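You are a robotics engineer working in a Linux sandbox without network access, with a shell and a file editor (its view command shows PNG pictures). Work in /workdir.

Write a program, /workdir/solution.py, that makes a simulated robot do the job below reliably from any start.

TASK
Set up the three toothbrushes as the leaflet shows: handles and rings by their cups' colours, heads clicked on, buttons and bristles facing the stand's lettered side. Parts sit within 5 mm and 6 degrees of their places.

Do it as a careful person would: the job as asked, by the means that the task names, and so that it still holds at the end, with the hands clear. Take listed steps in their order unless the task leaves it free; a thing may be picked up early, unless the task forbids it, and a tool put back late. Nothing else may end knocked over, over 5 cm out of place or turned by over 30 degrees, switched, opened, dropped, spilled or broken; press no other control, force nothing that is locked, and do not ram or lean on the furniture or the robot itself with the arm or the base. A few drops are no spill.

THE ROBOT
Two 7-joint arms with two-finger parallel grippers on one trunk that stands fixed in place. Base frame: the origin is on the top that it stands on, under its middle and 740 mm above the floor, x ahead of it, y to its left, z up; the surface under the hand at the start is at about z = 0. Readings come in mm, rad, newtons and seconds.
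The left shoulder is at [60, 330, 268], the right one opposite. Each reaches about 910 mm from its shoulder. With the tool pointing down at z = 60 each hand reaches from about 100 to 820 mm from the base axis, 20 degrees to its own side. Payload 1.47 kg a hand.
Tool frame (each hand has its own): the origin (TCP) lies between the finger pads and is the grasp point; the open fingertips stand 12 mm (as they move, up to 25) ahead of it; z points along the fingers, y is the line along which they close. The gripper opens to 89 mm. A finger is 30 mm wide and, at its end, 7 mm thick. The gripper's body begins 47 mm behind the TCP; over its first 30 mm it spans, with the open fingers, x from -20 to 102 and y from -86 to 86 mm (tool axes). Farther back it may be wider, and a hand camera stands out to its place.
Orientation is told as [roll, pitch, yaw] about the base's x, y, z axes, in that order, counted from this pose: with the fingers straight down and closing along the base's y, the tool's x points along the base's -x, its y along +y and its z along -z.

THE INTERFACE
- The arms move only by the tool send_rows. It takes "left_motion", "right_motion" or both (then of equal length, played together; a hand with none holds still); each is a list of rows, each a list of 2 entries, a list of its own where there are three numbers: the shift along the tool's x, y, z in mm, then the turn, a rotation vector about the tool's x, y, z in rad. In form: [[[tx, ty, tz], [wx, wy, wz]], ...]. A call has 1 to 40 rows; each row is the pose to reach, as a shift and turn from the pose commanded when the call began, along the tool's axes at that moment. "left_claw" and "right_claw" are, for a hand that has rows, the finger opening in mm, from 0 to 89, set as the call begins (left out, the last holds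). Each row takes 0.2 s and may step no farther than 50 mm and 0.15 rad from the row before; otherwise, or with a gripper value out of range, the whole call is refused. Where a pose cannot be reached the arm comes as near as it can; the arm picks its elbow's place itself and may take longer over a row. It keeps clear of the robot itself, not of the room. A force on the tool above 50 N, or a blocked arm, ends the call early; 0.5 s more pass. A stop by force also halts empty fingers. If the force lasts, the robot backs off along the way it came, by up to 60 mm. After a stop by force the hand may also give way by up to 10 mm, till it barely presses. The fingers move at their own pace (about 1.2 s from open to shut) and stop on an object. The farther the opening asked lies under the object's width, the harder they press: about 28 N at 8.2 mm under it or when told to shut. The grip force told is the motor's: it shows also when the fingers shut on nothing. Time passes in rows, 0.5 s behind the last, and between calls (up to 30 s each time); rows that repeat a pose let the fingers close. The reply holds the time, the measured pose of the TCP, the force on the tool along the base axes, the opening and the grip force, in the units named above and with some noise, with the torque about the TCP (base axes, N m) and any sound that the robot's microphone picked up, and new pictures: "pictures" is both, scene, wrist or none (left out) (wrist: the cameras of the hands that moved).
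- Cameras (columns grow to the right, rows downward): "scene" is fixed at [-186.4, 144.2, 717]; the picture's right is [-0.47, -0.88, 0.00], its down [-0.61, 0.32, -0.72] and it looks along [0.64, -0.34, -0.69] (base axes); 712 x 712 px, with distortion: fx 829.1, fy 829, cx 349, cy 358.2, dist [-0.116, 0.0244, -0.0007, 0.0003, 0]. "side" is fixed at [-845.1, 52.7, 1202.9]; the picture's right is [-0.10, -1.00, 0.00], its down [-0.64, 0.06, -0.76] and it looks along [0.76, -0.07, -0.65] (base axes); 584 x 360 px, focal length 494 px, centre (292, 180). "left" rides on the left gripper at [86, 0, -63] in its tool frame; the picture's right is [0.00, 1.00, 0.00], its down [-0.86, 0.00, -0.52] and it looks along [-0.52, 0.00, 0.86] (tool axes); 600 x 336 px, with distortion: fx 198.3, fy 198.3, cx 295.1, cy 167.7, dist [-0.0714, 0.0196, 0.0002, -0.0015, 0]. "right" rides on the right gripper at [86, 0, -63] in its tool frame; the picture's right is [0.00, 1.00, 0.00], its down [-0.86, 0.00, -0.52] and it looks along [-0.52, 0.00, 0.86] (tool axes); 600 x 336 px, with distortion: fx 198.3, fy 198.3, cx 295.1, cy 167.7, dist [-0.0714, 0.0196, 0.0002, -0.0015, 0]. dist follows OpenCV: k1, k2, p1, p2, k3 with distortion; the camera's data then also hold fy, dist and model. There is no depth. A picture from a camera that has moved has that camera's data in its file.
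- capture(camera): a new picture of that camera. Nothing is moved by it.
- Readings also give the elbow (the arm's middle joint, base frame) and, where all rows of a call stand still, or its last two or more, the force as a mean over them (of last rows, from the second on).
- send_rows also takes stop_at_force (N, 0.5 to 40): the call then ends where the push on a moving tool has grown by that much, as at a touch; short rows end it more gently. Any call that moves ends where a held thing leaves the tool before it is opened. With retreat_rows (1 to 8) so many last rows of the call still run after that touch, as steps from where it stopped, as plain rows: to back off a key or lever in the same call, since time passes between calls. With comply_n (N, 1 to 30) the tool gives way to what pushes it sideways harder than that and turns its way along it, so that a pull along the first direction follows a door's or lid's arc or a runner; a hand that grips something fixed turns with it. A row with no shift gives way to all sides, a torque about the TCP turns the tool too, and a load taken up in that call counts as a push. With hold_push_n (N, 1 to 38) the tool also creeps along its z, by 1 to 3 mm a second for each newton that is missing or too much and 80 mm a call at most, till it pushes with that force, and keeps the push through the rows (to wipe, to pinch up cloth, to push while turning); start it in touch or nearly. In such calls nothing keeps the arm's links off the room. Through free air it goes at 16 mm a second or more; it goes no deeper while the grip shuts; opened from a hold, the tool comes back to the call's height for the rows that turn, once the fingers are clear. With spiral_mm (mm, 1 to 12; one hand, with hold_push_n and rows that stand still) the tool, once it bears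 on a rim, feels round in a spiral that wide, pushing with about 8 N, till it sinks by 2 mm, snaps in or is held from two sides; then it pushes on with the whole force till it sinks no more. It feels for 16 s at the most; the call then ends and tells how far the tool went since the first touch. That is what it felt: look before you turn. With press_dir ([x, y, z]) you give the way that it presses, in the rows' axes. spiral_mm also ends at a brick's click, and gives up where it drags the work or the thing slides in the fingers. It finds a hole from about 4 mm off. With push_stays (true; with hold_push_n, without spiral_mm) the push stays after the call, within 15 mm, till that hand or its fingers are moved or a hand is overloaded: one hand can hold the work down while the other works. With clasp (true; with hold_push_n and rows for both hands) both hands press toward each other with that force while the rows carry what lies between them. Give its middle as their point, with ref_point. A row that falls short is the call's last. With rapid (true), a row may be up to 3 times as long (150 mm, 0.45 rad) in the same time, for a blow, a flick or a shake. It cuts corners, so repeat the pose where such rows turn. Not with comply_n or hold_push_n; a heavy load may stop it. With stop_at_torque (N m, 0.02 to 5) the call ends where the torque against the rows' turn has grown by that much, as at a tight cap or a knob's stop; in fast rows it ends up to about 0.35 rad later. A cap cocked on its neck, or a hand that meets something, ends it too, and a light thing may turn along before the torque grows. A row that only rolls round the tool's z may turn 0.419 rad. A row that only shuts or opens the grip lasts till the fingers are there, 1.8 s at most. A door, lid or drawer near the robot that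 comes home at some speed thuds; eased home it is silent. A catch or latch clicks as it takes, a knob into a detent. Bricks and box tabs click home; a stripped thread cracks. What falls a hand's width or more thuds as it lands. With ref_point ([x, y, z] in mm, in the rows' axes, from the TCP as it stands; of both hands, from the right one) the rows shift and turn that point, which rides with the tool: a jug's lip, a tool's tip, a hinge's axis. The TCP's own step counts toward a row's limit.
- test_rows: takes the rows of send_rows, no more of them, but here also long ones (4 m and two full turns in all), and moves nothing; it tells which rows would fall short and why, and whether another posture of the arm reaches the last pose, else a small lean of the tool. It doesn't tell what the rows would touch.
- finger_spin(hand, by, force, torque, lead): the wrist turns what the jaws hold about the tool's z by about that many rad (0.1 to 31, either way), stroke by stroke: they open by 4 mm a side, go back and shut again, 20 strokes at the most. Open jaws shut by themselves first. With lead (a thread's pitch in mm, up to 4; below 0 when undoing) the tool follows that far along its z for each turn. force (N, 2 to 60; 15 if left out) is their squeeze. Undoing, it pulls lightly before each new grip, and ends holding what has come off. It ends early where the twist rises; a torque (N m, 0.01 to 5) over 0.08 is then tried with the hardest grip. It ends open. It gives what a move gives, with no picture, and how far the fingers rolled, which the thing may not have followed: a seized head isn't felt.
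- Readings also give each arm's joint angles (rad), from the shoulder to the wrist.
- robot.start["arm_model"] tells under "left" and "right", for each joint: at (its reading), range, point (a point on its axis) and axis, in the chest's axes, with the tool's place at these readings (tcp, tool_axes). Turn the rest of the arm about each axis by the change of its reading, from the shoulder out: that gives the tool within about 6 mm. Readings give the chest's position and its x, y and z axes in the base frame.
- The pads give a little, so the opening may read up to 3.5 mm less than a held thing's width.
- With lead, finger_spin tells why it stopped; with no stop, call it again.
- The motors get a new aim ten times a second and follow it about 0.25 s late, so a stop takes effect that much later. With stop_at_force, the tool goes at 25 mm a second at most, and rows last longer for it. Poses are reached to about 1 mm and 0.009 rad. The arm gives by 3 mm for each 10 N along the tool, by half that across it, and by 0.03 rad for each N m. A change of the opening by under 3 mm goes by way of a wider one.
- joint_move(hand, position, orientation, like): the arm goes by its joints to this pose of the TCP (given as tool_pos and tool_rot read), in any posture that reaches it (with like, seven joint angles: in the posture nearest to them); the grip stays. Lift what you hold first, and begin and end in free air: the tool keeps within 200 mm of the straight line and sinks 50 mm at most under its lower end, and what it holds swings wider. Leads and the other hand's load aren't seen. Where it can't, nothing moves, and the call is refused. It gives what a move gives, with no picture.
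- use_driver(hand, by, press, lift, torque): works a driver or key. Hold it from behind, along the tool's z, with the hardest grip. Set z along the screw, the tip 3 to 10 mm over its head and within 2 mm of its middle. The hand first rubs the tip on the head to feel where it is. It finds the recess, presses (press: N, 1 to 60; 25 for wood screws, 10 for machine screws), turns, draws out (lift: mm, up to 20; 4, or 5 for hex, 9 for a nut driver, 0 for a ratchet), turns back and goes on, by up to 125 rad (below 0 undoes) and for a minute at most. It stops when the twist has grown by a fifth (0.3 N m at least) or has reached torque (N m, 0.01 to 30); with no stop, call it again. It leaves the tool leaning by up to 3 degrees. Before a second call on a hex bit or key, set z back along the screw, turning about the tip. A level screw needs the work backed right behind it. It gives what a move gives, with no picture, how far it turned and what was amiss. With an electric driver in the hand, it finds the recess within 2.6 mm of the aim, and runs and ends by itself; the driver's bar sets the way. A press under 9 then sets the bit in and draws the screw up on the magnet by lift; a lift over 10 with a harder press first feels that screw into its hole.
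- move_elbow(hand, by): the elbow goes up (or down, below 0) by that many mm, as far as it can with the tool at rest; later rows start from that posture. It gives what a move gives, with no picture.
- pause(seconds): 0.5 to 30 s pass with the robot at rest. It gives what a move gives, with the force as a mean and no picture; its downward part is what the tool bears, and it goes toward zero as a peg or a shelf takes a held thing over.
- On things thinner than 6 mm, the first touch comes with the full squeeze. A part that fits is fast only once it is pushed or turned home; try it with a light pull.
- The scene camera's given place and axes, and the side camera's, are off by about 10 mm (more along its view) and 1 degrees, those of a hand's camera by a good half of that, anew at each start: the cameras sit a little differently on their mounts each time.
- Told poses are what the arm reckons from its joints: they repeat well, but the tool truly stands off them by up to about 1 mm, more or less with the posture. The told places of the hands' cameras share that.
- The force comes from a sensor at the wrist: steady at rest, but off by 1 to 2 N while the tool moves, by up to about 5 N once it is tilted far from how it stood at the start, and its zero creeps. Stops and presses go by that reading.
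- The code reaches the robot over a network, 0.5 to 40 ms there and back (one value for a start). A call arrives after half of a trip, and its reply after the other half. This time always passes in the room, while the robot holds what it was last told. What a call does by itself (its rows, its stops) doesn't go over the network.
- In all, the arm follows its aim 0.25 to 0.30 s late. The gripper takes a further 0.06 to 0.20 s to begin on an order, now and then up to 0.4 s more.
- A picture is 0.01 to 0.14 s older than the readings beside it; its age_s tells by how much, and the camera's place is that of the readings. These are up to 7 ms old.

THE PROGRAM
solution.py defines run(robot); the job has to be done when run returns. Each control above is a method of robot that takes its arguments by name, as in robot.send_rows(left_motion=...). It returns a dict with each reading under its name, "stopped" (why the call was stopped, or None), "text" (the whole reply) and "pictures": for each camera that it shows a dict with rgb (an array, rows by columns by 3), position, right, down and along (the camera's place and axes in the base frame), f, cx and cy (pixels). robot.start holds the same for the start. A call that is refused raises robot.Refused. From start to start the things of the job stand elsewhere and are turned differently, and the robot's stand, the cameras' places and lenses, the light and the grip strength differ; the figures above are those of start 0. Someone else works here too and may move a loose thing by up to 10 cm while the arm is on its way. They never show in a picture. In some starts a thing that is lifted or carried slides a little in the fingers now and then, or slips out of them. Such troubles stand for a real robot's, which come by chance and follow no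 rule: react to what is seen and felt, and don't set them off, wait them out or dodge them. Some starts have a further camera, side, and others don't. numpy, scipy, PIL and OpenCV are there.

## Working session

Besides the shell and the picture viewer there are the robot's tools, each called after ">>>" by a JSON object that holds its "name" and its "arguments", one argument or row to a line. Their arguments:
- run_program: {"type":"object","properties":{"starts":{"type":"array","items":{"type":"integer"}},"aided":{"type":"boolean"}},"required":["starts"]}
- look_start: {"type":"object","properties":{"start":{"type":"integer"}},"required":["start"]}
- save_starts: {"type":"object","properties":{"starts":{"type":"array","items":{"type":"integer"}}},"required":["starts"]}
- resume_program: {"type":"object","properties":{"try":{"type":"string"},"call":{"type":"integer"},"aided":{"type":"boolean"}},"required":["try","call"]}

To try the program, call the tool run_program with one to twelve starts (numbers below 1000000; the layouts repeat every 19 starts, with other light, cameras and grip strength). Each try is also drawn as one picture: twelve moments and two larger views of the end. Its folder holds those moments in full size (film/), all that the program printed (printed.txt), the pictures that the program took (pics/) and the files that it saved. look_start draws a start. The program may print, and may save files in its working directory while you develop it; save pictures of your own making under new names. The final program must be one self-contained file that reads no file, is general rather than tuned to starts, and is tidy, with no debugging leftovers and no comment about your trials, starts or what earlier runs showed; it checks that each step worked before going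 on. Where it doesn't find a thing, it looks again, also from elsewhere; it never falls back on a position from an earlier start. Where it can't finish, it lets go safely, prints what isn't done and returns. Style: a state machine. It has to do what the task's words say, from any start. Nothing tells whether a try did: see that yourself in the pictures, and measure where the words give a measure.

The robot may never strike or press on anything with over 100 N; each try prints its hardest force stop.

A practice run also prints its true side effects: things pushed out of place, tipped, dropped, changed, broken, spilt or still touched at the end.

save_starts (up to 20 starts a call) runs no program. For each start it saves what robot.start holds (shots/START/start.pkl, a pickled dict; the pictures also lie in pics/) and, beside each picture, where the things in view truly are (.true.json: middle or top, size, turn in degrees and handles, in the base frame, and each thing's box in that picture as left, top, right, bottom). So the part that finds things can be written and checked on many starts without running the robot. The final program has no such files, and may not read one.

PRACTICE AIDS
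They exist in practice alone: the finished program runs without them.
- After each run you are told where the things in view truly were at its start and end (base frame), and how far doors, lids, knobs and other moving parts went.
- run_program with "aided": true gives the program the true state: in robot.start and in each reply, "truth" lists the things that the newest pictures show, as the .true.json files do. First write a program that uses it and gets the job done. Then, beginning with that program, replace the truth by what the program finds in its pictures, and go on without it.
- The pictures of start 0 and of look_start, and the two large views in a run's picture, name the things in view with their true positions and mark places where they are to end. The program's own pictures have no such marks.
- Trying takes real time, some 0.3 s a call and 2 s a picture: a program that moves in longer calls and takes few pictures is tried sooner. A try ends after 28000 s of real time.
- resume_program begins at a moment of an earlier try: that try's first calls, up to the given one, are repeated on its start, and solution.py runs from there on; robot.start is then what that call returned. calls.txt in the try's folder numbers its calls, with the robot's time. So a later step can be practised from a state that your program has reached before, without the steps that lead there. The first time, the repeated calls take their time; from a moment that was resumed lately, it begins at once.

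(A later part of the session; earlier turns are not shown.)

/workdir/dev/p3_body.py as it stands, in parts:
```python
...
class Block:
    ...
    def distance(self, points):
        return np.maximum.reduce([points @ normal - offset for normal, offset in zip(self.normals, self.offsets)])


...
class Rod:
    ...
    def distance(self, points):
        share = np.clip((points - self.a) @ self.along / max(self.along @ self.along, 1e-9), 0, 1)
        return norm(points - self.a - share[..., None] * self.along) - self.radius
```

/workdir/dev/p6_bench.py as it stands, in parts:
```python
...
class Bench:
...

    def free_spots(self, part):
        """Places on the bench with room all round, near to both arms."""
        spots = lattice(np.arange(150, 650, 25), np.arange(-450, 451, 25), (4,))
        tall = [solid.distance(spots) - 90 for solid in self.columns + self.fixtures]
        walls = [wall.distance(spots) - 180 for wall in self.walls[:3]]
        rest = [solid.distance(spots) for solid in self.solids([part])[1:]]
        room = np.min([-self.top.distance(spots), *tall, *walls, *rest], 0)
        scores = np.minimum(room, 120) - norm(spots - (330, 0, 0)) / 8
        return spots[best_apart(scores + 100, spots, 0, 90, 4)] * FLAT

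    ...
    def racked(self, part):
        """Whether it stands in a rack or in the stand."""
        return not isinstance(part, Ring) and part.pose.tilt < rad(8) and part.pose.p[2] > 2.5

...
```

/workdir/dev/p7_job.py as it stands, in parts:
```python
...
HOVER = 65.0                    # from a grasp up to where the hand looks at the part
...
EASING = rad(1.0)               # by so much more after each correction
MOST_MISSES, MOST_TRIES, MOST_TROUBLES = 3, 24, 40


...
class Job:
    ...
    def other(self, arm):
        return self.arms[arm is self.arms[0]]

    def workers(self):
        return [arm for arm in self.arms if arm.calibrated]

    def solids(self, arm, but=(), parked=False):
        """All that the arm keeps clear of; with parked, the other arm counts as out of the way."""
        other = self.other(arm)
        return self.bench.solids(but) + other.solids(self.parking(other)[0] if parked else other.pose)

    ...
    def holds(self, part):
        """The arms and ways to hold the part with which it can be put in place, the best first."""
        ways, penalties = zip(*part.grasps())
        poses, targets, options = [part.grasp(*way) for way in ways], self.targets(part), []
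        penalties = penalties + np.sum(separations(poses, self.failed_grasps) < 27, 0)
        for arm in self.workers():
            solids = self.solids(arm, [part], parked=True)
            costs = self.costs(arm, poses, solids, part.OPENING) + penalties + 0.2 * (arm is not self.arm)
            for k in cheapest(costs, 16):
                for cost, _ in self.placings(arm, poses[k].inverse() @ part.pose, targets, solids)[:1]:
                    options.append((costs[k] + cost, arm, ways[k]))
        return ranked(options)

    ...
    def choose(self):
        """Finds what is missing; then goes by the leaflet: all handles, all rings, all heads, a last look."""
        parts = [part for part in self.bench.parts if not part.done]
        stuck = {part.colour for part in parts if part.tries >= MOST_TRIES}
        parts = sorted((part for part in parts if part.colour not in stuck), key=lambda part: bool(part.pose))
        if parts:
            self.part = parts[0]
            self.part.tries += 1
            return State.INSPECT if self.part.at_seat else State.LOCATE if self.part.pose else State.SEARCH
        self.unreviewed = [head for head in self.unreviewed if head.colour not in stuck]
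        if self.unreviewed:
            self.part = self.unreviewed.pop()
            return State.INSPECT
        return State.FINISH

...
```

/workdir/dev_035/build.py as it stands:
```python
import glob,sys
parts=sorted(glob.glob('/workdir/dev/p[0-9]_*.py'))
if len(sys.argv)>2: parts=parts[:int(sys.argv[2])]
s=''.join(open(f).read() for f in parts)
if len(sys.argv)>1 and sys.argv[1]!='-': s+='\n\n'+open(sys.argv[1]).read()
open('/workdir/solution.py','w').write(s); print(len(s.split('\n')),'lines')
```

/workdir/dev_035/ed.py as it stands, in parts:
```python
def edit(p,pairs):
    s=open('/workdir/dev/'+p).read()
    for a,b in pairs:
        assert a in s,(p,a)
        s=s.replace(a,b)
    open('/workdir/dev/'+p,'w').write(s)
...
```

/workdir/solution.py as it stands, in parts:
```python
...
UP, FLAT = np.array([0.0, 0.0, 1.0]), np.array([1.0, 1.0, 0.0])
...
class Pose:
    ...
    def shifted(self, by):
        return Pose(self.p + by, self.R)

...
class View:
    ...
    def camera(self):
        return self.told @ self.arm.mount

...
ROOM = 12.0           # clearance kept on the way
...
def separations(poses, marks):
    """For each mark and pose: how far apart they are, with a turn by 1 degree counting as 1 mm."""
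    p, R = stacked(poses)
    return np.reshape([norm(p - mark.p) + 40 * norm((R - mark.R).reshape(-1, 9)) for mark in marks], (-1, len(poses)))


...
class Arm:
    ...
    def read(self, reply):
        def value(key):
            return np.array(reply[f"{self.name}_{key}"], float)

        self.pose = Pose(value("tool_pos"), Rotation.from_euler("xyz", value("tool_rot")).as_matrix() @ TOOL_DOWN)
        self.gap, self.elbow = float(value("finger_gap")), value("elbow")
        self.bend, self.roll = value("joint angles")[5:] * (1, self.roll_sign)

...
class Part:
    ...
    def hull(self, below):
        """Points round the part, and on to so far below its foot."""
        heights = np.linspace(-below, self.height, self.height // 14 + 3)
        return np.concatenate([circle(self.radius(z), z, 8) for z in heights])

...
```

```bash
cd /workdir; cat dev/p4_arm.py; cat /tmp/snap.py; cat dev/pics.py; cat dev/sum.sh
```

```text
# ----------------------------------------------------------------------------
# Moving an arm
# ----------------------------------------------------------------------------

CEILING = 345.0       # the TCP stays under this height
ROOM = 12.0           # clearance kept on the way
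CARRIED = 75.0        # a carried part stays so high over the bench
DRAWN_BACK = 65.0     # a hand that is in trouble goes back by so much
ELBOW_STRAY = 75.0    # the elbow is raised again where it has swung farther than this
NEAR_WALL = 200.0     # with the elbow so near to a wall, the arm goes in short legs
ROW_TURN, LEG_ROWS, CALL_ROWS = 0.135, 8, 36
MOST_REFUSALS = 60    # so many ways are asked about in vain before an arm counts as unable to move


class Trouble(Exception):
    """A step didn't go as planned."""


class Bump(Trouble):
    """The arm ran into something, or didn't get where it was sent."""


def heading_of(pose):
    return bearing(pose.R[:, 1]) - np.pi / 2


def rotation_vector(R):
    return Rotation.from_matrix(R).as_rotvec()


def stretch(a, b, step, spin=None, bulge=0.0):
    """Poses from a (left out) to b, turning by spin about the vertical and bowed sideways by bulge."""
    headings = heading_of(a), heading_of(b)
    spin = wrap(headings[1] - headings[0]) if spin is None else spin
    leans = [rotation_vector(aim(h).T @ pose.R) for h, pose in zip(headings, (a, b))]
    side = bulge * unit(np.cross(UP, b.p - a.p))
    count = max(np.hypot(norm(b.p - a.p), np.pi * bulge) / step, (abs(spin) + norm(leans[1] - leans[0])) / ROW_TURN)
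    return [Pose(a.p + s * (b.p - a.p) + np.sin(np.pi * s) * side,
                 aim(headings[0] + s * spin) @ turn(*leans[0] + s * (leans[1] - leans[0])))
            for s in np.linspace(0, 1, int(count) + 2)[1:]]


def apart(a, b):
    """The distance between two poses, and the angle between them."""
    return norm(a.p - b.p), norm(rotation_vector(a.R.T @ b.R))


def stacked(poses):
    return np.array([pose.p for pose in poses]), np.array([pose.R for pose in poses])


def separations(poses, marks):
    """For each mark and pose: how far apart they are, with a turn by 1 degree counting as 1 mm."""
    p, R = stacked(poses)
    return np.reshape([norm(p - mark.p) + 40 * norm((R - mark.R).reshape(-1, 9)) for mark in marks], (-1, len(poses)))


def cheapest(costs, count):
    return [k for k in np.argsort(costs)[:count] if np.isfinite(costs[k])]


def ranked(options):
    """The options without the cost that each begins with, the cheapest first."""
    return [options[k][1:] for k in cheapest([option[0] for option in options], None)]


class Arm:
    """One arm with its hand and hand camera."""

    def __init__(self, robot, name):
        self.robot, self.name = robot, name
        model = robot.start["arm_model"][name]
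        self.shoulder = np.add(robot.start["chest position"], model["point"][0])
        self.roll_sign = np.sign(np.dot(model["axis"][6], model["tool_axes"][2]))
        self.mount, self.calibrated, self.balance = Pose(), False, np.ones(3)
        self.load = self.grip = None
        self.walls = []                    # the upright ones, that behind the bench first
        self.bumps, self.missed = [], []   # where it bumped, and where it was going then
        self.refused, self.hemmed_in = [], False    # these hold till an arm moves
        self.read(robot.start)
        self.command = self.pose

    def read(self, reply):
        def value(key):
            return np.array(reply[f"{self.name}_{key}"], float)

        self.pose = Pose(value("tool_pos"), Rotation.from_euler("xyz", value("tool_rot")).as_matrix() @ TOOL_DOWN)
        self.gap, self.elbow = float(value("finger_gap")), value("elbow")
        self.bend, self.roll = value("joint angles")[5:] * (1, self.roll_sign)

    @property
    def holding(self):
        return self.load is not None and self.gap > 3

    def carried(self):
        """Points round the load in the tool frame, with a little room for it to slide."""
        return self.grip(self.load.hull(10)) if self.load else np.zeros((0, 3))

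    def try_anew(self):
        self.refused, self.hemmed_in = [], False

    def call(self, control, **arguments):
        self.try_anew()
        try:
            reply = getattr(self.robot, control)(**arguments)
        except self.robot.Refused as refusal:
            raise Trouble(f"{control} was refused: {refusal}") from refusal
        self.read(reply)
        return reply

    def rows(self, poses):
        rows, last = [], np.zeros(3)
        for pose in poses:
            short = rotation_vector(self.command.R.T @ pose.R)
            last = min((short, short - 2 * np.pi * unit(short)), key=lambda vector: norm(vector - last))
            rows.append([self.command.local(pose.p).tolist(), last.tolist()])
        return {f"{self.name}_motion": rows}

    def send(self, poses, gap=None, pressing=False, **options):
        """One call; raises Trouble where it ends early, but for a touch that was asked for."""
        if gap is not None:
            options[f"{self.name}_claw"] = float(gap)
        reply = self.call("send_rows", **self.rows(poses), **options)
        stopped, goal = reply["stopped"], poses[-1]
        miss = np.concatenate([goal.local(self.pose.p), rotation_vector(goal.R.T @ self.pose.R)])
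        short = not pressing and (norm(miss[:3]) > 6 or norm(miss[3:]) > 0.06)
        self.command = self.pose if stopped or short else goal.nudged(miss * (0.0 if pressing else 0.25))
        if stopped and "as was asked" not in stopped:
            raise (Bump if "blocked" in stopped or "limit" in stopped else Trouble)(stopped)
        if self.load and not self.holding:
            raise Trouble("it slipped out of the fingers")
        if "thud" in reply["text"]:
            raise Trouble("something fell")
        if short and not stopped:
            raise Bump(f"the {self.name} hand fell short of its aim")
        return reply

    def follow(self, poses, gap=None, in_free_air=False):
        """Moves along the poses; where it bumps, it notes the place and backs off the way it came."""
        way, sent, least_bend = [self.command] + poses, 0, min(self.bend, 0) - 0.15
        try:
            while sent < len(poses):
                cramped = in_free_air and any(wall.distance(self.elbow) < NEAR_WALL for wall in self.walls)
                leg = poses[sent:sent + (3 if cramped else LEG_ROWS)]
                self.send(leg, gap)
                sent += len(leg)
                if self.bend < least_bend:
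                    raise Bump(f"the {self.name} wrist bends the wrong way")
                stray = norm(self.elbow - posture(self.shoulder, self.pose.p, self.pose.R)[0])
                if in_free_air and stray > ELBOW_STRAY / (1 + cramped):
                    self.call("move_elbow", hand=self.name, by=200)
        except Bump:
            here = np.argmin(separations(way, [self.pose]))
            self.bumps.append(way[min(here + 1, len(poses))])
            for count, pose in enumerate(way[:here][::-1]):
                if count < 3 or self.bend < 0.1:
                    self.send(stretch(self.command, pose, 15.0))
            raise

    def glide(self, goal, step=25.0, gap=None):
        self.follow(stretch(self.command, goal, step) + [goal], gap)

    def touch(self, goal, force, step=5.0):
        """Goes slowly toward goal; true if the force grew by so much before it got there."""
        step = max(step, norm(goal.p - self.command.p) / CALL_ROWS)
        return bool(self.send(stretch(self.command, goal, step), stop_at_force=force)["stopped"])

    def press(self, goal, force):
        return self.send(stretch(self.command, goal, 1.5), pressing=True, stop_at_force=force)

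    def shove(self, shift):
        """Moves sideways with a light force, giving way to what gets under the fingers."""
        self.send(stretch(self.command, self.command.shifted(shift), 3.0), pressing=True, stop_at_force=15, comply_n=6)
        self.command = self.pose

    def set_gap(self, gap):
        self.send([self.command] * (3 + int(abs(gap - self.gap) / 14)), gap, pressing=True)

    def take(self, part):
        """Notes that the fingers have closed on the part."""
        self.load, self.grip = part, part.settled(self.pose.inverse() @ part.pose)
        part.lose_sight()
        part.held = True

    def lose(self):
        """Notes that the hand no longer holds its part."""
        part, self.load = self.load, None
        part.held = False
        return part

    def release(self, pose):
        part = self.lose()
        part.pose = pose
        self.glide(Pose((*self.command.p[:2], self.pose.p[2]), self.command.R))
        self.set_gap(part.OPENING)

    def look(self):
        return View(self.send([self.command], pictures="wrist")["pictures"][self.name], self)

    def reaches(self, poses):
        """Whether the robot says that it can follow these poses; notes the first that it can't get to."""
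        if len(self.refused) > MOST_REFUSALS:
            return False
        poses = poses[::-1 - (len(poses) - 1) // 40][::-1]
        text = self.robot.test_rows(**self.rows(poses))["text"]
        if "every row is in reach" in text:
            return True
        row = re.search(r"row (\d+)", text)
        self.refused.append(poses[int(row[1]) - 1 if row else -1])
        return False

    def easy_pose(self, p, roll):
        """The tool pointing down at p, with the last joint at this angle."""
        return Pose(p, aim(bearing(p - self.shoulder) + np.pi - roll))

    def strain(self, poses):
        """For each pose: 0 where the arm is at ease, 1 or more where it hardly gets there."""
        p, R = stacked(poses)
        elbow, wrist, bend, roll = posture(self.shoulder, p, R)
        span = wrist - self.shoulder
        return np.max([(250 - norm(span)) / 65, (norm(span) - 560) / 75, (170 - norm(span[:, :2])) / 70,
                       (0.4 - bend) / 0.4, (np.abs(roll) - 2.3) / 0.95, (R[:, 2, 2] + 0.5) / 0.6, np.zeros_like(roll),
                       *((250 - wall.distance(elbow)) / 70 for wall in self.walls[:1])], 0)

    def solids(self, pose):
        """The room that this arm takes up with its tool at pose."""
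        elbow, wrist, _, _ = posture(self.shoulder, pose.p, pose.R)
        elbow = self.elbow if pose is self.pose else elbow
        return [self.column(85), Rod(self.shoulder, elbow, 75), Rod(elbow, wrist, 65),
                Rod(pose((0, 0, -250)), pose((0, 0, -50)), 75), Rod(pose((0, 0, -80)), pose((80, 0, -80)), 40)]

    def column(self, radius=65):
        return Rod(self.shoulder * FLAT, self.shoulder, radius)

    def clearance(self, poses, solids, gap, laden=False):
        """For each solid and pose: how far the hand and the links, and with laden the load, stay from it."""
        p, R = stacked(poses)
        points = np.concatenate([hand_points(gap), *[self.carried()] * laden]) @ R.transpose(0, 2, 1) + p[:, None]
        elbow, wrist, _, _ = posture(self.shoulder, p, R)
        links = elbow[:, None] + np.linspace(0, 1, 6)[:, None] * (wrist - elbow)[:, None]
        return np.array([self.column().distance(points).min(1)]
                        + [np.minimum(solid.distance(points).min(1), (solid.distance(links) - FOREARM_RADII).min(1))
                           for solid in solids])

    def spins(self, goal):
        """The turns about the vertical that lead to goal without passing the last joint's stop."""
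        short = wrap(heading_of(goal) - heading_of(self.command))
        rolls = posture(self.shoulder, *stacked([self.command] + stretch(self.command, goal, 60.0)))[3]
        end = self.roll + np.sum(wrap(np.diff(rolls))) + wrap(rolls[0] - self.roll)
        around_spin = short + 2 * np.pi * np.sign(end)
        return [short] if abs(end) < np.pi else [short, around_spin] if abs(end) < np.pi + 0.06 else [around_spin]

    def ways(self, goal):
        """Ways up and across to above goal, the lowest and straightest first, but last those that carry low."""
        start, step = self.command, 30.0 if self.load else 45.0
        lowest = ends = max(start.p[2], goal.p[2])
        far = norm((goal.p - start.p) * FLAT) > 40
        if self.load and far:
            lowest = max(lowest, *(pose.p[2] - pose(self.carried())[:, 2].min() + CARRIED for pose in (start, goal)))
        heights = {*np.arange(lowest, CEILING - 15, 35), max(CEILING, lowest), ends}
        shapes = sorted(itertools.product(heights, (0, 70, -70, 150, -150) if far else (0,)),
                        key=lambda shape: shape[0] + 0.6 * abs(shape[1]) + 2 * CEILING * (shape[0] < lowest))
        for stepwise, spin, (height, bulge) in itertools.product((False, True), self.spins(goal), shapes):
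            a, b = (Pose((*pose.p[:2], height), pose.R) for pose in (start, goal))
            if stepwise:    # the hand turns on the spot, halfway along
                middle = (a.p + b.p) / 2 + bulge * unit(np.cross(UP, b.p - a.p))
                before, after = Pose(middle, a.R), Pose(middle, b.R)
                across = stretch(a, before, step) + stretch(before, after, step, spin) + stretch(after, b, step)
            else:
                across = stretch(a, b, step, spin, bulge)
            bend = posture(self.shoulder, *stacked([a] + across))[2]
            if bend.min() > min(bend[0], bend[-1], 0.3) - 0.05:     # the wrist doesn't straighten on the way
                yield stretch(start, a, step) + across

    def clear_ways(self, goal, solids, gap):
        """The ways that keep clear of the solids: first those that leave room for the load to slide down,
        then those with some room to spare, then the tight ones."""
        start, low, tight = self.command, [], []
        slide = self.load.SLIDE * (norm((goal.p - start.p) * FLAT) > 110) if self.load else 0
        first, last = self.clearance([start, goal], solids, gap, True).T[..., None]
        strain = max(1.0, self.strain([start, goal]).max() + 0.05)
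        for way in self.ways(goal) if last.min() > 1 else ():
            poses = way + stretch(way[-1], goal, 30.0)
            bumps = separations([start] + poses, self.bumps + self.refused)
            if self.strain(poses).max() > strain or np.any(bumps < np.minimum(bumps[:, :1] - 2, 30)):
                continue
            p, room = stacked(poses)[0], self.clearance(poses, solids, gap, True) + 2
            wanted = np.minimum(first + norm(p - start.p) / 10, last + norm(p - goal.p) / 10)
            sunk = [pose.shifted(-slide * UP) for pose in way if pose.p[2] > way[-1].p[2] - 1]
            if not np.all(room > np.minimum(wanted, ROOM)):
                tight += [way] * bool(np.all(room > np.minimum(np.minimum(first, last), ROOM / 2)))
            elif slide and self.clearance(sunk, solids, gap, True).min() < 0:
                low.append(way)
            else:
                yield way
        yield from low + tight

    def route(self, goal, solids, gap, then=()):
        """A clear way to above goal, from where goal and the poses in then are in reach."""
        ways = itertools.islice(self.clear_ways(goal, solids, gap), 3)
        return next((way for way in ways if self.reaches(way + stretch(way[-1], goal, 30.0) + list(then))), None)

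    def draw_back(self, solids):
        """Goes a little way up or aside, to where there is more room."""
        options = []
        for step in DRAWN_BACK * unit(lattice((-1, 0, 1), (-1, 0, 1), (0.05, 1))):
            poses = [self.command.shifted(share * step) for share in np.linspace(0, 1, 6)]
            room, strain = self.clearance(poses, solids, self.gap, True), self.strain(poses)
            if np.all(room > np.minimum(room[:, :1] - 2, ROOM)) and strain.max() < max(1.0, strain[0] + 0.05):
                options.append((-min(room[:, -1].min(), 50) - step[2] / 3, poses[-1]))
        for goal, in ranked(options):
            if goal.p[2] < CEILING and self.reaches([goal]):
                self.touch(goal, 8)
                break
exec(open('/workdir/dev/t15.py').read())
import time
def unplain(o,seen):
    if isinstance(o,dict) and '__c' in o:
        if id(o) not in seen:
            c=globals()[o['__c']]; x=seen[id(o)]=c.__new__(c)
            if issubclass(c,Part): x.__init__(o['colour'])
            vars(x).update({a:unplain(b,seen) for a,b in o.items() if a!='__c'})
        return seen[id(o)]
    if isinstance(o,(list,tuple)): return type(o)(unplain(x,seen) for x in o)
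    if isinstance(o,dict): return {a:unplain(b,seen) for a,b in o.items()}
    return o
def snap(d,t):
    J,V=load_run(d); E=pickle.load(open(d+'/elb.pkl','rb'))
    ts,S=[s for s in pickle.load(open(d+'/snaps.pkl','rb')) if s[0]<=t][-1]; S=unplain(S,{})
    fx=J.bench.fixtures; J.bench=S['bench']; J.bench.fixtures=fx; J.part=S['part']
    for a,dd in zip(J.arms,S['arms']):
        vars(a).update(dd)
        if a.name==S['arm']: J.arm=a
        e=[e for e in E if e[0]==a.name and e[5]<=t][-1]
        a.pose=a.command=Pose(e[1],Rotation.from_euler('xyz',e[2]).as_matrix()@TOOL_DOWN); a.roll=e[4][6]*a.roll_sign; a.gap=52; a.elbow=np.array(e[3])
    return J,V
exec(open('/workdir/dev/off.py').read().replace("os.path.dirname(__file__)","'/workdir/dev'"))
ims=[]
for a in sys.argv[1:]:
    d,ks=a.split(':'); J,V=load_run(d)
    for k in ks.split(','):
        v=setview(V[int(k)]); restore(J,v); e=[]
        if v.log['part']:
            p=part_named(J,v.log['part']); pose=v.tool@Pose(*v.log['grip']) if v.log['grip'] else p.pose
            if pose: e=p.outline(pose,v.camera.p,False)
        im=draw(v,e,scale=1,box=(0,0,600,336)); cv2.putText(im,f"{d[5:]} #{k} {v.log['state']} {v.arm.name}",(2,14),0,.5,(255,255,0),1); ims.append(im)
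sheet(ims,W=1820)
#!/bin/bash
# troubles, grasps and low agreements of runs
for d in "$@"; do echo "== $d"; grep -v '^\.\.\.\.' $d/printed.txt | grep -E '^[a-z]+( \(.*\))?:|^Not done|^The three|^pictures|a=0\.[0-5]|push False|mount|! .*(stopped|reach|thud)|Error|Traceback' | cut -c1-170 | uniq; done
```

```bash
cd /workdir; python3 dev/pics.py runs/036_start178:59,60,61,62,63,64 runs/036_start179:74,75,76,77,78,79
```

```text
(no output)
```

View /tmp/a.png

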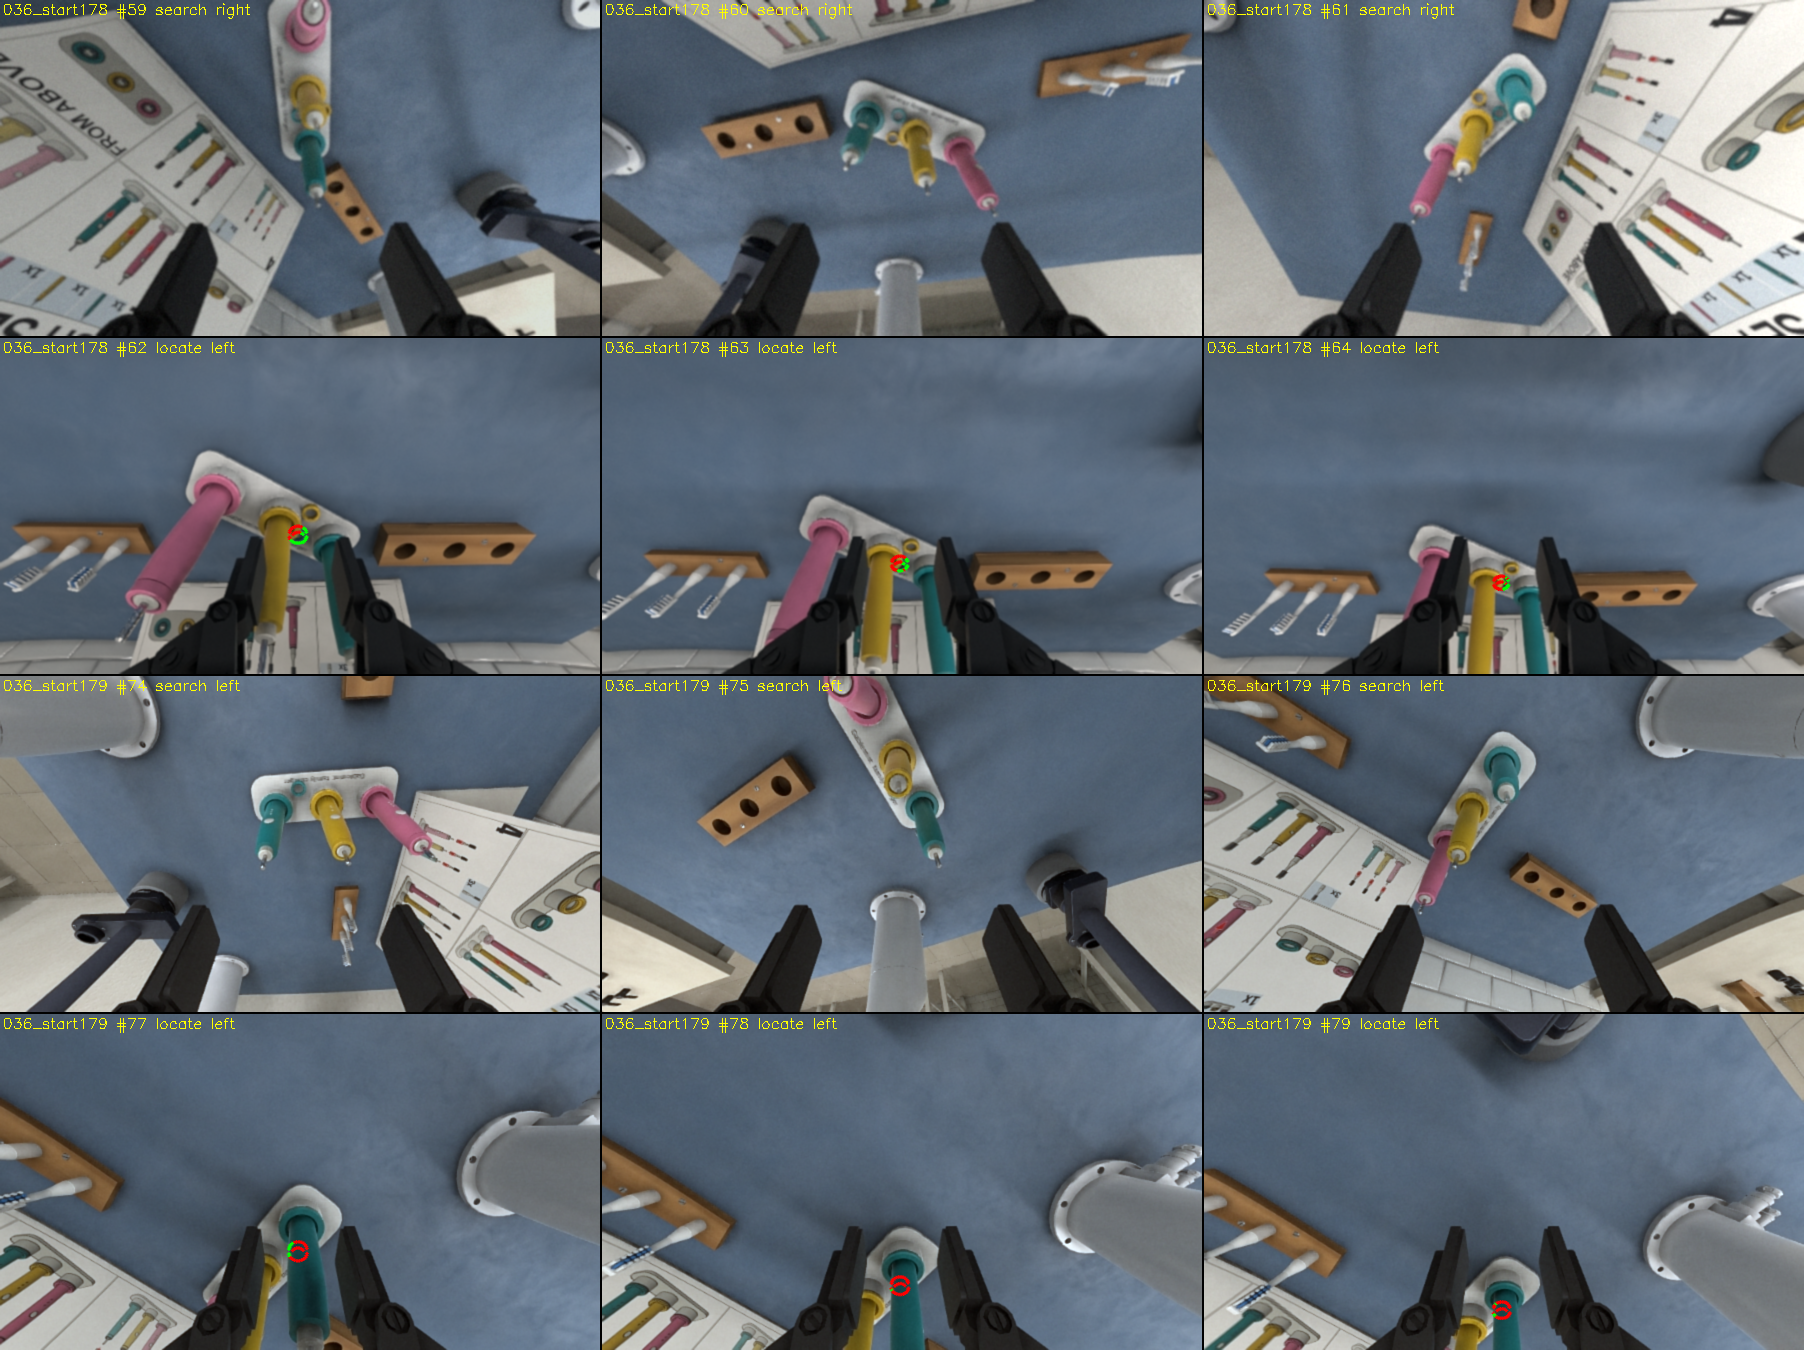

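```bash
cd /workdir; cat dev/p3_body.py; cat dev/shim.py; cat dev/plate.sh
```

```text
# ----------------------------------------------------------------------------
# The robot's own shape, and things to keep clear of
# ----------------------------------------------------------------------------

UPPER_ARM, FOREARM, FOREARM_BEND = 297.7, 351.2, rad(12.75)
WRIST_OFFSET, WRIST_TO_TCP = 76.0, 247.0
FOREARM_RADII = np.linspace(105, 75, 6)     # from the elbow to the wrist
# Gripper body, camera with its bracket, and wrist, as corners of boxes in the tool frame.
HAND_BOXES = [((-22, -50, -77), (22, 50, -47)), ((-40, -60, -150), (40, 60, -70)),
              ((40, -10, -135), (80, 10, -80)), ((70, -22, -100), (104, 22, -50)),
              ((-46, -46, -285), (46, 46, -150))]


def fingertip(gap):
    """How far the fingertips stand ahead of the TCP; they swing on links of 55 mm."""
    return np.sqrt(55 ** 2 - (gap / 2 - 9) ** 2) - 29.9


def finger_boxes(gap):
    """Pads, finger backs, knuckles and links of both fingers, in the tool frame."""
    tip, half = fingertip(gap), gap / 2
    boxes = [((-15, half, tip - 40), (15, half + 7, tip)),
             ((-15, half + 4, tip - 50), (15, half + 16, tip - 16)),
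             ((-18, half + 4, tip - 66), (18, half + 32, tip - 44)),
             ((-12, half + 4, -85), (12, half + 41, tip - 66))]
    return boxes + [((low[0], -high[1], low[2]), (high[0], -low[1], high[2])) for low, high in boxes]


def box_points(low, high, spacing):
    return lattice(*[np.linspace(a, b, int((b - a) / spacing) + 2) for a, b in zip(low, high)])


def hand_points(gap):
    tips = lattice(np.arange(-15, 16, 5), (-gap / 2 - 7, gap / 2 + 7), (fingertip(gap),))
    return np.concatenate([tips] + [box_points(*box, 16) for box in finger_boxes(gap)]
                          + [box_points(*box, 28) for box in HAND_BOXES])


def posture(shoulder, p, R):
    """The elbow, wrist, wrist bend and last joint's angle of the arm for tool poses, with the elbow up."""
    axis = R[..., 2]
    hub = p - WRIST_TO_TCP * axis
    side = outward = level(bearing(hub - shoulder))
    for _ in range(5):
        wrist = hub - WRIST_OFFSET * side
        span = norm(wrist - shoulder)[..., None]
        along = (wrist - shoulder) / span
        across = unit(np.cross(UP, along))
        run = (UPPER_ARM ** 2 - FOREARM ** 2 + span ** 2) / (2 * span)
        elbow = shoulder + run * along + np.sqrt(np.maximum(UPPER_ARM ** 2 - run ** 2, 0)) * np.cross(along, across)
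        forearm = unit(wrist - elbow)
        forearm = forearm * np.cos(FOREARM_BEND) + np.cross(across, forearm) * np.sin(FOREARM_BEND)
        side = forearm - axis * np.sum(forearm * axis, -1, keepdims=True)
        bend = norm(side) * np.sign(np.sum(side * outward, -1))
        side = unit(side) * np.sign(bend)[..., None]
    roll = -np.arctan2(np.sum(side * R[..., 1], -1), np.sum(side * R[..., 0], -1))
    return elbow, wrist, bend, roll


class Block:
    """A convex solid, given by the outward normals of its faces and their distances from the origin."""

    def __init__(self, normals, offsets):
        self.normals, self.offsets = np.array(normals, float), np.array(offsets, float)

    def distance(self, points):
        return np.maximum.reduce([points @ normal - offset for normal, offset in zip(self.normals, self.offsets)])


def block(pose, low, high):
    normals = np.concatenate([pose.R.T, -pose.R.T])
    return Block(normals, np.concatenate([high, np.negative(low)]) + normals @ pose.p)


def drum(pose, radius, height):
    normals = np.concatenate([level(rad(np.arange(0, 360, 30))), [UP, -UP]])
    return Block(normals, np.append(np.full(12, radius), (height, 0)) + normals @ pose.p)


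class Rod:
    def __init__(self, a, b, radius):
        self.a, self.along, self.radius = np.array(a, float), np.subtract(b, a), radius

    def distance(self, points):
        share = np.clip((points - self.a) @ self.along / max(self.along @ self.along, 1e-9), 0, 1)
        return norm(points - self.a - share[..., None] * self.along) - self.radius
# ---- development instrumentation (never in the final file) ----
import pickle, time, copy
np.set_printoptions(precision=1,suppress=True,linewidth=200)
LOG=[]; ELB=[]; G={'truth':None,'t0':time.time(),'n':0,'sim':0}
_send=Arm.send
def send(self,poses,gap=None,pressing=False,**o):
    rb=self.robot
    if not hasattr(rb,'_sr'):
        rb._sr=rb.send_rows
        def sr(**k):
            r=rb._sr(**k); G['sim']=r['time']; G['rep']=r
            if r.get('truth') and r.get('pictures'): G['truth']=r['truth']
            for n in ('left','right'):
                if n+'_motion' in k: ELB.append((n,r[n+'_tool_pos'],r[n+'_tool_rot'],r[n+'_elbow'],r[n+'_joint angles'],r['time']))
            x=[l[:120] for l in r['text'].split('\n') if l.startswith('heard') or 'out of reach' in l or ('stopped' in l and 'as was asked' not in l)]
            if x: print('      !',r['time'],*x); G['thud']=G.get('thud',0)+('thud' in str(x))
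            return r
        rb.send_rows=sr
    return _send(self,poses,gap,pressing,**o)
Arm.send=send
_look=Arm.look
def look(self):
    v=_look(self); J=G['job']; b=J.bench; G['n']+=1; v.k=len(LOG)
    LOG.append(dict(arm=self.name,tool=(v.tool.p,v.tool.R),gap=v.gap,mount=(self.mount.p,self.mount.R),cal=self.calibrated,truth=G['truth'],time=G['sim'],
        part=J.part.name if J.part else None,state=G.get('state'),grip=(self.grip.p,self.grip.R) if self.load else None,
        parts={p.name:(p.pose.p,p.pose.R) for p in b.parts if p.pose},stand=(b.stand.pose.p,b.stand.pose.R,b.stand.order) if b.stand.pose else None))
    return v
Arm.look=look
def terr(part,pose):
    if not G['truth'] or pose is None: return ''
    kind=type(part).__name__.lower()
    c=pose((0,-1.45 if kind=='head' else 0,part.height/2))
    T=[t for t in G['truth'] if kind in t['name'] and (kind=='head' or part.colour in t['name'])]
    if not T: return '(not in truth)'
    t=min(T,key=lambda t:norm(c-t['centre']))
    return f"err {c-t['centre']}"+(f" yaw {np.degrees(wrap(pose.yaw-rad(t['yaw']))):.1f}" if kind!='ring' else '')+f" tilt {np.degrees(pose.tilt):.1f}/{t['tilt']}"
_measure=measure
def measure(part,guess,views,spread,faced,*r):
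    p,a=_measure(part,guess,views,spread,faced,*r)
    nm=[k for k,v in globals().items() if type(v) is tuple and k.isupper() and v[:5]==spread[:5]][0]
    if not G.get('quiet') and nm not in('SLID','RESTING','PROPPED'): print(f"    #{views[-1].k} {part.name[:16]} {nm}{'+' if faced else ''} a={a:.2f} d={p.p-guess.p} {terr(part,p)}")
    return p,a
_ml=measure_loose
def measure_loose(part,guess,views):
    p,a=_ml(part,guess,views)
    if not G.get('quiet') and guess.tilt>rad(40): print(f"    #{views[-1].k} {part.name[:16]} LYING x{len(views)} a={a:.2f} at {part.middle(p)} {terr(part,p)}")
    return p,a
_find=Bench.find
def find(self,part,views,*r):
    G['quiet']=True; ok=_find(self,part,views,*r); G['quiet']=False
    if G.get('state')!='calibrate': print('    find',[v.k for v in views],ok and f"{part.middle(part.pose)} {terr(part,part.pose)}")
    return ok
Bench.find=find
def wrapstate(n):
    f=getattr(Job,n)
    def g(self):
        G['state']=n; print(f"[{G['sim']:.0f}s/{time.time()-G['t0']:.0f}] {n} {self.part.name if self.part and n!='choose' else ''}") if n!='choose' else None
        try: r=f(self)
        except Trouble: raise
        except Exception:
            import traceback; print(traceback.format_exc()); raise
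        if n=='calibrate':
            for a in self.arms: print('    mount',a.name,a.mount.p,np.degrees(rotation_vector(a.mount.R)).round(2))
            s=self.bench.stand; print('    stand',s.pose((0,-6,0)),np.degrees(s.pose.yaw).round(1),s.order)
            print('    parts',*[(p.pose.p.round().astype(int).tolist() if p.pose else None) for p in self.bench.parts])
        return r
    setattr(Job,n,g)
for _s in State:
    if _s is not State.END: wrapstate(_s.name.lower())
_ho=Job.hover_over
def ho(self,part):
    r=_ho(self,part); print('    hover',self.arm.name,r and (np.degrees(r[:2]).round().tolist(),r[2]),'down' if self.setting_down else '','roll',round(self.arm.roll,2),'unreachable',G.pop('un',0)); return r
Job.hover_over=ho
_cg=Job.check_grip
def cg(self,view):
    g=self.arm.grip; _cg(self,view); n=self.arm.grip
    print('    grip',n.p-g.p,np.degrees(rotation_vector(g.R.T@n.R)),terr(self.part,view.tool@n))
Job.check_grip=cg
_cs=Bench.check_seat
def cs(self,part,view):
    r=_cs(self,part,view); h=self.handles[part.colour]
    print('    seated',r,view.arm.name,'askew',[round(float(np.degrees(self.askew(p))),1) for p in (h,part) if p.pose and p.MARK is not None],round(float(part.faced),2)); return r
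Bench.check_seat=cs
_ph=Job.push_home
def ph(self,goal):
    r=_ph(self,goal); print('    push',r,self.arm.pose.p-goal.p,'gap',self.arm.gap); return r
Job.push_home=ph
_re=Arm.reaches
def re_(self,poses):
    rb=self.robot
    if not hasattr(rb,'_tr'):
        rb._tr=rb.test_rows
        def tr(**k):
            t=time.time(); r=rb._tr(**k); G['tt']=G.get('tt',0)+time.time()-t; G['tn']=G.get('tn',0)+1; G['txt']=r['text']; return r
        rb.test_rows=tr
    r=_re(self,poses)
    if not r: G['un']=G.get('un',0)+1; G.setdefault('why',[]).append((self.name,G['sim'],G['txt'][:400],[(p.p,p.R) for p in poses]))
    return r
Arm.reaches=re_
def run(robot):
    J=G['job']=Job(robot)
    try: J.run()
    finally:
        pickle.dump(LOG,open('log.pkl','wb')); pickle.dump(ELB,open('elb.pkl','wb')); pickle.dump(G.get('why',[]),open('why.pkl','wb')); print('.'*2400); print('pictures',G['n'],'troubles',J.troubles,'done',sum(p.done for p in J.bench.parts),'drops',G.get('thud',0),'tests',G.get('tn'),len(G.get('why',[])),round(G.get('tt',0)),'real',round(time.time()-G['t0']))
MOST_TROUBLES=12
# forced drops for practising the recovery
DROPS={}
_follow=Arm.follow
def follow(self,poses,gap=None,in_free_air=False):
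    J=G['job']
    if self.load and in_free_air and not J.setting_down and DROPS.get(self.load.name,0)>0 and norm((poses[-1].p-self.command.p)[:2])>100:
        DROPS[self.load.name]-=1
        rng=np.random.default_rng(int(abs(poses[-1].p[0]*1000))); k=int(len(poses)*rng.uniform(.05,1.0))
        if k: _follow(self,poses[:k],gap,True)
        print('    FORCED DROP',self.load.name,self.pose.p)
        load,self.load=self.load,None
        _send(self,poses[k:k+3],45.0,True); _send(self,[self.command]*6,0.0,True); self.load=load
        raise Trouble('dropped on purpose')
    return _follow(self,poses,gap,in_free_air)
Arm.follow=follow
# ---- resuming from a saved state ----
class _U(pickle.Unpickler):
    def find_class(s,m,n): return globals()[n] if n in globals() and not m.startswith('numpy') and n[0].isupper() and n!='Rotation' else super().find_class(m,n)
def plain(o):
    if isinstance(o,(Pose,Block,Rod,Part,Stand,Leaflet,Bench)):
        k=id(o)
        if k not in plain.seen:
            plain.seen[k]=d={'__c':type(o).__name__}; d.update({a:([] if a=='views' else plain(b)) for a,b in vars(o).items()})
        return plain.seen[k]
    if isinstance(o,(list,tuple)): return type(o)(plain(x) for x in o)
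    if isinstance(o,dict): return {a:plain(b) for a,b in o.items()}
    return o
def unplain(o,seen):
    if isinstance(o,dict) and '__c' in o:
        if id(o) not in seen:
            c=globals()[o['__c']]; x=seen[id(o)]=c.__new__(c)
            if issubclass(c,Part): x.__init__(o['colour'])
            vars(x).update({a:unplain(b,seen) for a,b in o.items() if a!='__c'})
        return seen[id(o)]
    if isinstance(o,(list,tuple)): return type(o)(unplain(x,seen) for x in o)
    if isinstance(o,dict): return {a:unplain(b,seen) for a,b in o.items()}
    return o
def snapshot(J):
    plain.seen={}
    return plain(dict(bench=J.bench,part=J.part,arm=J.arm.name,unreviewed=J.unreviewed,arms=[dict(mount=a.mount,calibrated=a.calibrated,balance=a.balance,walls=a.walls,load=a.load,grip=a.grip) for a in J.arms]))
SNAPS=[]
_choose=Job.choose
def choose(self):
    SNAPS.append((G['sim'],snapshot(self))); return _choose(self)
Job.choose=choose
RESUME=None
_run=run
def run(robot):
    if RESUME:
        path,t,layout=RESUME
        S=unplain([s for s in pickle.load(open(path,'rb')) if s[0]<=t][-1][1],{})
        old=pickle.load(open(f'/workdir/shots/{layout}/start.pkl','rb'))
        robot.start={**old,**{k:v for k,v in robot.start.items() if k!='pictures'}}
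        def survey(self):
            fx=self.bench.fixtures; self.bench=S['bench']; self.bench.fixtures=fx; self.part=S['part']; self.unreviewed=S['unreviewed']
            for a,d in zip(self.arms,S['arms']):
                vars(a).update(d)
                if a.name==S['arm']: self.arm=a
            return State.CHOOSE
        Job.survey=survey
    try: _run(robot)
    finally: pickle.dump(SNAPS,open('snaps.pkl','wb'))
_st=Job.strokes
def st(self,part):
    r=_st(self,part); print('    strokes',len(r),[(a.name,s((0,0,24)).round().tolist(),sh.round().tolist()) for a,s,sh in r[:1]]); return r
Job.strokes=st
_cc=Job.can_carry
def cc(self,part,grasp):
    r=_cc(self,part,grasp)
    if not r: print('    cannot carry',self.arm.name)
    return r
Job.can_carry=cc
UNTIL=None
_choose2=Job.choose
def choose2(self):
    if UNTIL and [p for p in self.bench.parts if p.name==UNTIL][0].done: return State.FINISH
    return _choose2(self)
Job.choose=choose2
RANDOM_DROPS=0
_init=Job.__init__
def init(self,robot):
    _init(self,robot)
    if RANDOM_DROPS:
        rng=np.random.default_rng(int(robot.start['pictures']['scene']['rgb'].sum())); P=self.bench.parts
        DROPS.update({P[k].name:1 for k in rng.choice(9,RANDOM_DROPS,replace=False)})
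Job.__init__=init
ON_PLATE={}
_follow2=Arm.follow
def follow2(self,poses,gap=None,in_free_air=False):
    J=G['job']
    if self.load and in_free_air and not J.setting_down and ON_PLATE.get(self.load.name,0)>0 and norm((poses[-1].p-self.command.p)[:2])>100:
        ON_PLATE[self.load.name]-=1
        rng=np.random.default_rng(int(abs(poses[-1].p[0]*1000))); st=J.bench.stand.pose
        _follow2(self,poses,gap,True)
        while True:
            q=np.array([rng.uniform(-110,110),rng.uniform(-45,35),0])
            if min(norm(q-(x,0,0)) for x in (-76,0,76))>30 and norm((st(q)-self.command(self.grip.p))*FLAT)<70: break
        self.glide(self.command.shifted((st(q)-self.command(self.grip.p))*FLAT))
        print('    FORCED DROP on plate',self.load.name,q)
        load,self.load=self.load,None
        _send(self,[self.command]*4,45.0,True); _send(self,[self.command]*6,0.0,True); self.load=load
        raise Trouble('dropped on purpose')
    return _follow2(self,poses,gap,in_free_air)
Arm.follow=follow2
for r in "$@"; do echo "== $r"; grep -v '^\.\.\.\.' $r/printed.txt | sed -n '/FORCED DROP on plate/,$p' | grep -E 'FORCED|find|strokes|\): |! .*stopped|ring STANDING|ring LYING' | sed -E 's/ +/ /g; s/ tilt .*\// t/; s/ d=\[[^]]*\]//; s/ STANDING//' | cut -c1-110 | awk '{k=$0; sub(/#[0-9]+/,"",k); if(c[substr(k,1,14)]++<N) print}' N=${N:-4}; done
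```

```bash
cd /workdir; cat > /tmp/e.py <<'EOF'
exec(open('/workdir/dev/ed.py').read())
edit('p3_body.py',[("""FOREARM_RADII = np.linspace(105, 75, 6)     # from the elbow to the wrist
""","""FOREARM_RADII = np.linspace(105, 75, 6)     # from the elbow to the wrist
HAND_CAMERA = (86.0, 0.0, -63.0)
""")])
edit('p6_bench.py',[("""    def free_spots(self, part):
""","""    def hidden(self, part, tools):
        \"\"\"For each tool pose: the share of a loose part that cups and other parts hide from the hand camera.\"\"\"
        if part.at_seat or not part.pose or self.racked(part):
            return np.zeros(len(tools))
        points = part.pose(part.hull(0))[::5]
        eyes = np.array([tool(HAND_CAMERA) for tool in tools])[:, None]
        sights = points + np.linspace(0.05, 1, 20)[:, None, None, None] * (eyes - points)
        screens = self.stand.solids()[1:] + [other for other in self.parts if other.pose and other is not part]
        return np.any([screen.distance(sights) < 0 for screen in screens], (0, 1)).mean(-1)

    def free_spots(self, part):
""")])
edit('p7_job.py',[("""        options = []
        for arm in self.workers():
            costs = self.costs(arm, poses, self.solids(arm, parked=True), gap, ROOM)
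            costs += ways ** 2 @ (1.0, 1.0, 1e-4) + 0.3 * (arm is not self.arm)
""","""        penalties, options = ways ** 2 @ (1.0, 1.0, 1e-4) + 30 * self.bench.hidden(self.part, poses), []
        for arm in self.workers():
            costs = self.costs(arm, poses, self.solids(arm, parked=True), gap, ROOM)
            costs += penalties + 0.3 * (arm is not self.arm)
"""),
("""        penalties = penalties + np.sum(separations(poses, self.failed_grasps) < 27, 0)
""","""        penalties = penalties + np.sum(separations(poses, self.failed_grasps) < 27, 0)
        penalties += 3 * self.bench.hidden(part, [pose.shifted(HOVER * UP) for pose in poses])
"""),
("""        parts = sorted((part for part in parts if part.colour not in stuck), key=lambda part: bool(part.pose))
        if parts:
            self.part = parts[0]
""","""        parts = [part for part in parts if part.colour not in stuck]
        if parts:
            self.part = min(parts, key=lambda part: (bool(part.pose), part.SEAT, part.tries // TURN_TRIES))
"""),
("""MOST_MISSES, MOST_TRIES, MOST_TROUBLES = 3, 24, 40
""","""TURN_TRIES = 8                  # after so many tries at one part, the others of its kind get their turn
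MOST_MISSES, MOST_TRIES, MOST_TROUBLES = 3, 24, 40
""")])
EOF
python3 /tmp/e.py; python3 dev/build.py -; awk 'length>120' solution.py; bash dev/mk.sh; grep -v '^\.\.\.\.' runs/036_start178/printed.txt | grep -nE 'locate teal ring|find \[59' | head; grep -v '^\.\.\.\.' runs/036_start179/printed.txt | grep -nE 'locate teal ring' | head; cat dev/off.py | head -60
```

```text
2041 lines
2252 lines
164:[715s/997] locate teal ring
175:    find [59, 60, 61] [406.9 -84.   12. ] err [-0.1  0.   0. ] tilt 0.0/0
176:[783s/1055] locate teal ring
187:[918s/1160] locate teal ring
198:[1052s/1258] locate teal ring
218:[1165s/1346] locate teal ring
229:[1290s/1456] locate teal ring
238:[1417s/1575] locate teal ring
161:[778s/1053] locate teal ring
173:[873s/1128] locate teal ring
195:[1109s/1297] locate teal ring
import sys, json, glob, pickle, os
from PIL import Image
_here=os.path.dirname(__file__)
for _f in sorted(glob.glob(_here+'/p[0-9]_*.py')): exec(open(_f).read(),globals())
if 'finger_boxes' not in globals(): exec(open(_here+'/tmp_fing.py').read(),globals())
NOM=Pose([86,0,-63.2],np.column_stack([[0,1,0],[-.8559,0,-.5171],[-.5171,0,.8559]]))
class FakeArm:
    def __init__(s,name='x'): s.mount=Pose(); s.calibrated=False; s.balance=np.ones(3); s.name=name
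def rawview(path,arm,gap):
    c=json.load(open(path+'.json')); c['rgb']=cv2.imread(path+'.png')[:,:,::-1].copy()
    arm.pose=Pose(c['position'],np.column_stack([c[k] for k in ('right','down','along')]))@NOM.inverse(); arm.gap=gap
    v=View(c,arm); v.path=path; return v
def draw(view,edges,scale=4,pad=12,box=None,reach=2):
    px=view.project(np.concatenate([e.points for e in edges])) if edges else np.zeros((0,2))
    if box is None:
        ok=(px>0).all(1)&(px<np.array([600,336])).all(1); q=px[ok] if ok.any() else np.array([[300,168.]])
        lo=np.maximum(q.min(0)-pad,0).astype(int); hi=np.minimum(q.max(0)+pad,np.array([600,336])).astype(int)
    else: lo=np.array(box[:2]); hi=np.array(box[2:])
    im=cv2.resize(np.clip(view.rgb[lo[1]:hi[1],lo[0]:hi[0]],0,255).astype(np.uint8),None,fx=scale,fy=scale,interpolation=cv2.INTER_CUBIC)
    if edges:
        t,n,w=find_edges(view,edges,reach)
        for p,q,ww in zip(px,t,w):
            good=ww>0 and norm(p-q)<.9
            cv2.circle(im,tuple(np.round(((p-lo+.5)*scale-.5)*4).astype(int)),5,(0,255,0) if good else ((0,0,255) if np.isnan(ww) else (255,0,0)),-1,cv2.LINE_AA,2)
    return im
def sheet(ims,out='/tmp/a.png',W=1900):
    x=y=h=0; pos=[]
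    for im in ims:
        if x+im.shape[1]>W and x>0: x=0; y+=h+2; h=0
        pos.append((x,y)); x+=im.shape[1]+2; h=max(h,im.shape[0])
    M=Image.new('RGB',(min(W,max(p[0]+i.shape[1] for p,i in zip(pos,ims))),y+h))
    for im,p in zip(ims,pos): M.paste(Image.fromarray(im),p)
    M.save(out)
np.set_printoptions(precision=2,suppress=True,linewidth=170)

def survey_views(d):
    arms={n:FakeArm(n) for n in ('left','right')}
    P=[f[:-4] for f in sorted(glob.glob(d+'/pics/*.png')) if '000_' not in f]
    return [rawview(p,arms[p.split('_')[-1]],88.8) for p in P]
def truth(i):
    T={}
    for f in glob.glob(f'/workdir/shots/{i%19}/pics/*.true.json'):
        for t in json.load(open(f))['things']: T[(t['name'],tuple(t['centre']))]=t
    return list(T.values())

class FakeRobot:
    class Refused(Exception): pass
    def __init__(s,i): s.start=pickle.load(open(f'/workdir/shots/{i%19}/start.pkl','rb'))
    def test_rows(s,**k): return {'text':'every row is in reach'}
def load_run(d):
    """Job + views of a shim run."""
    i=int(d.rstrip('/').split('start')[-1]); J=Job(FakeRobot(i)); L=pickle.load(open(d+'/log.pkl','rb'))
    P=[f[:-4] for f in sorted(glob.glob(d+'/pics/*.png'),key=lambda f:int(os.path.basename(f).split('_')[0])) if not os.path.basename(f).startswith('000_')]
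    arms={a.name:a for a in J.arms}; V=[]
    for p,l in zip(P,L):
        a=arms[l['arm']]; c=json.load(open(p+'.json')); c['rgb']=cv2.imread(p+'.png')[:,:,::-1].copy()
        a.pose=a.command=Pose(*l['tool']); a.gap=l['gap']; a.mount=Pose(*l['mount']); a.calibrated=l['cal']
        v=View(c,a); v.log=l; v.path=p; v.k=len(V); V.append(v)
    return J,V
def restore(J,v):
```

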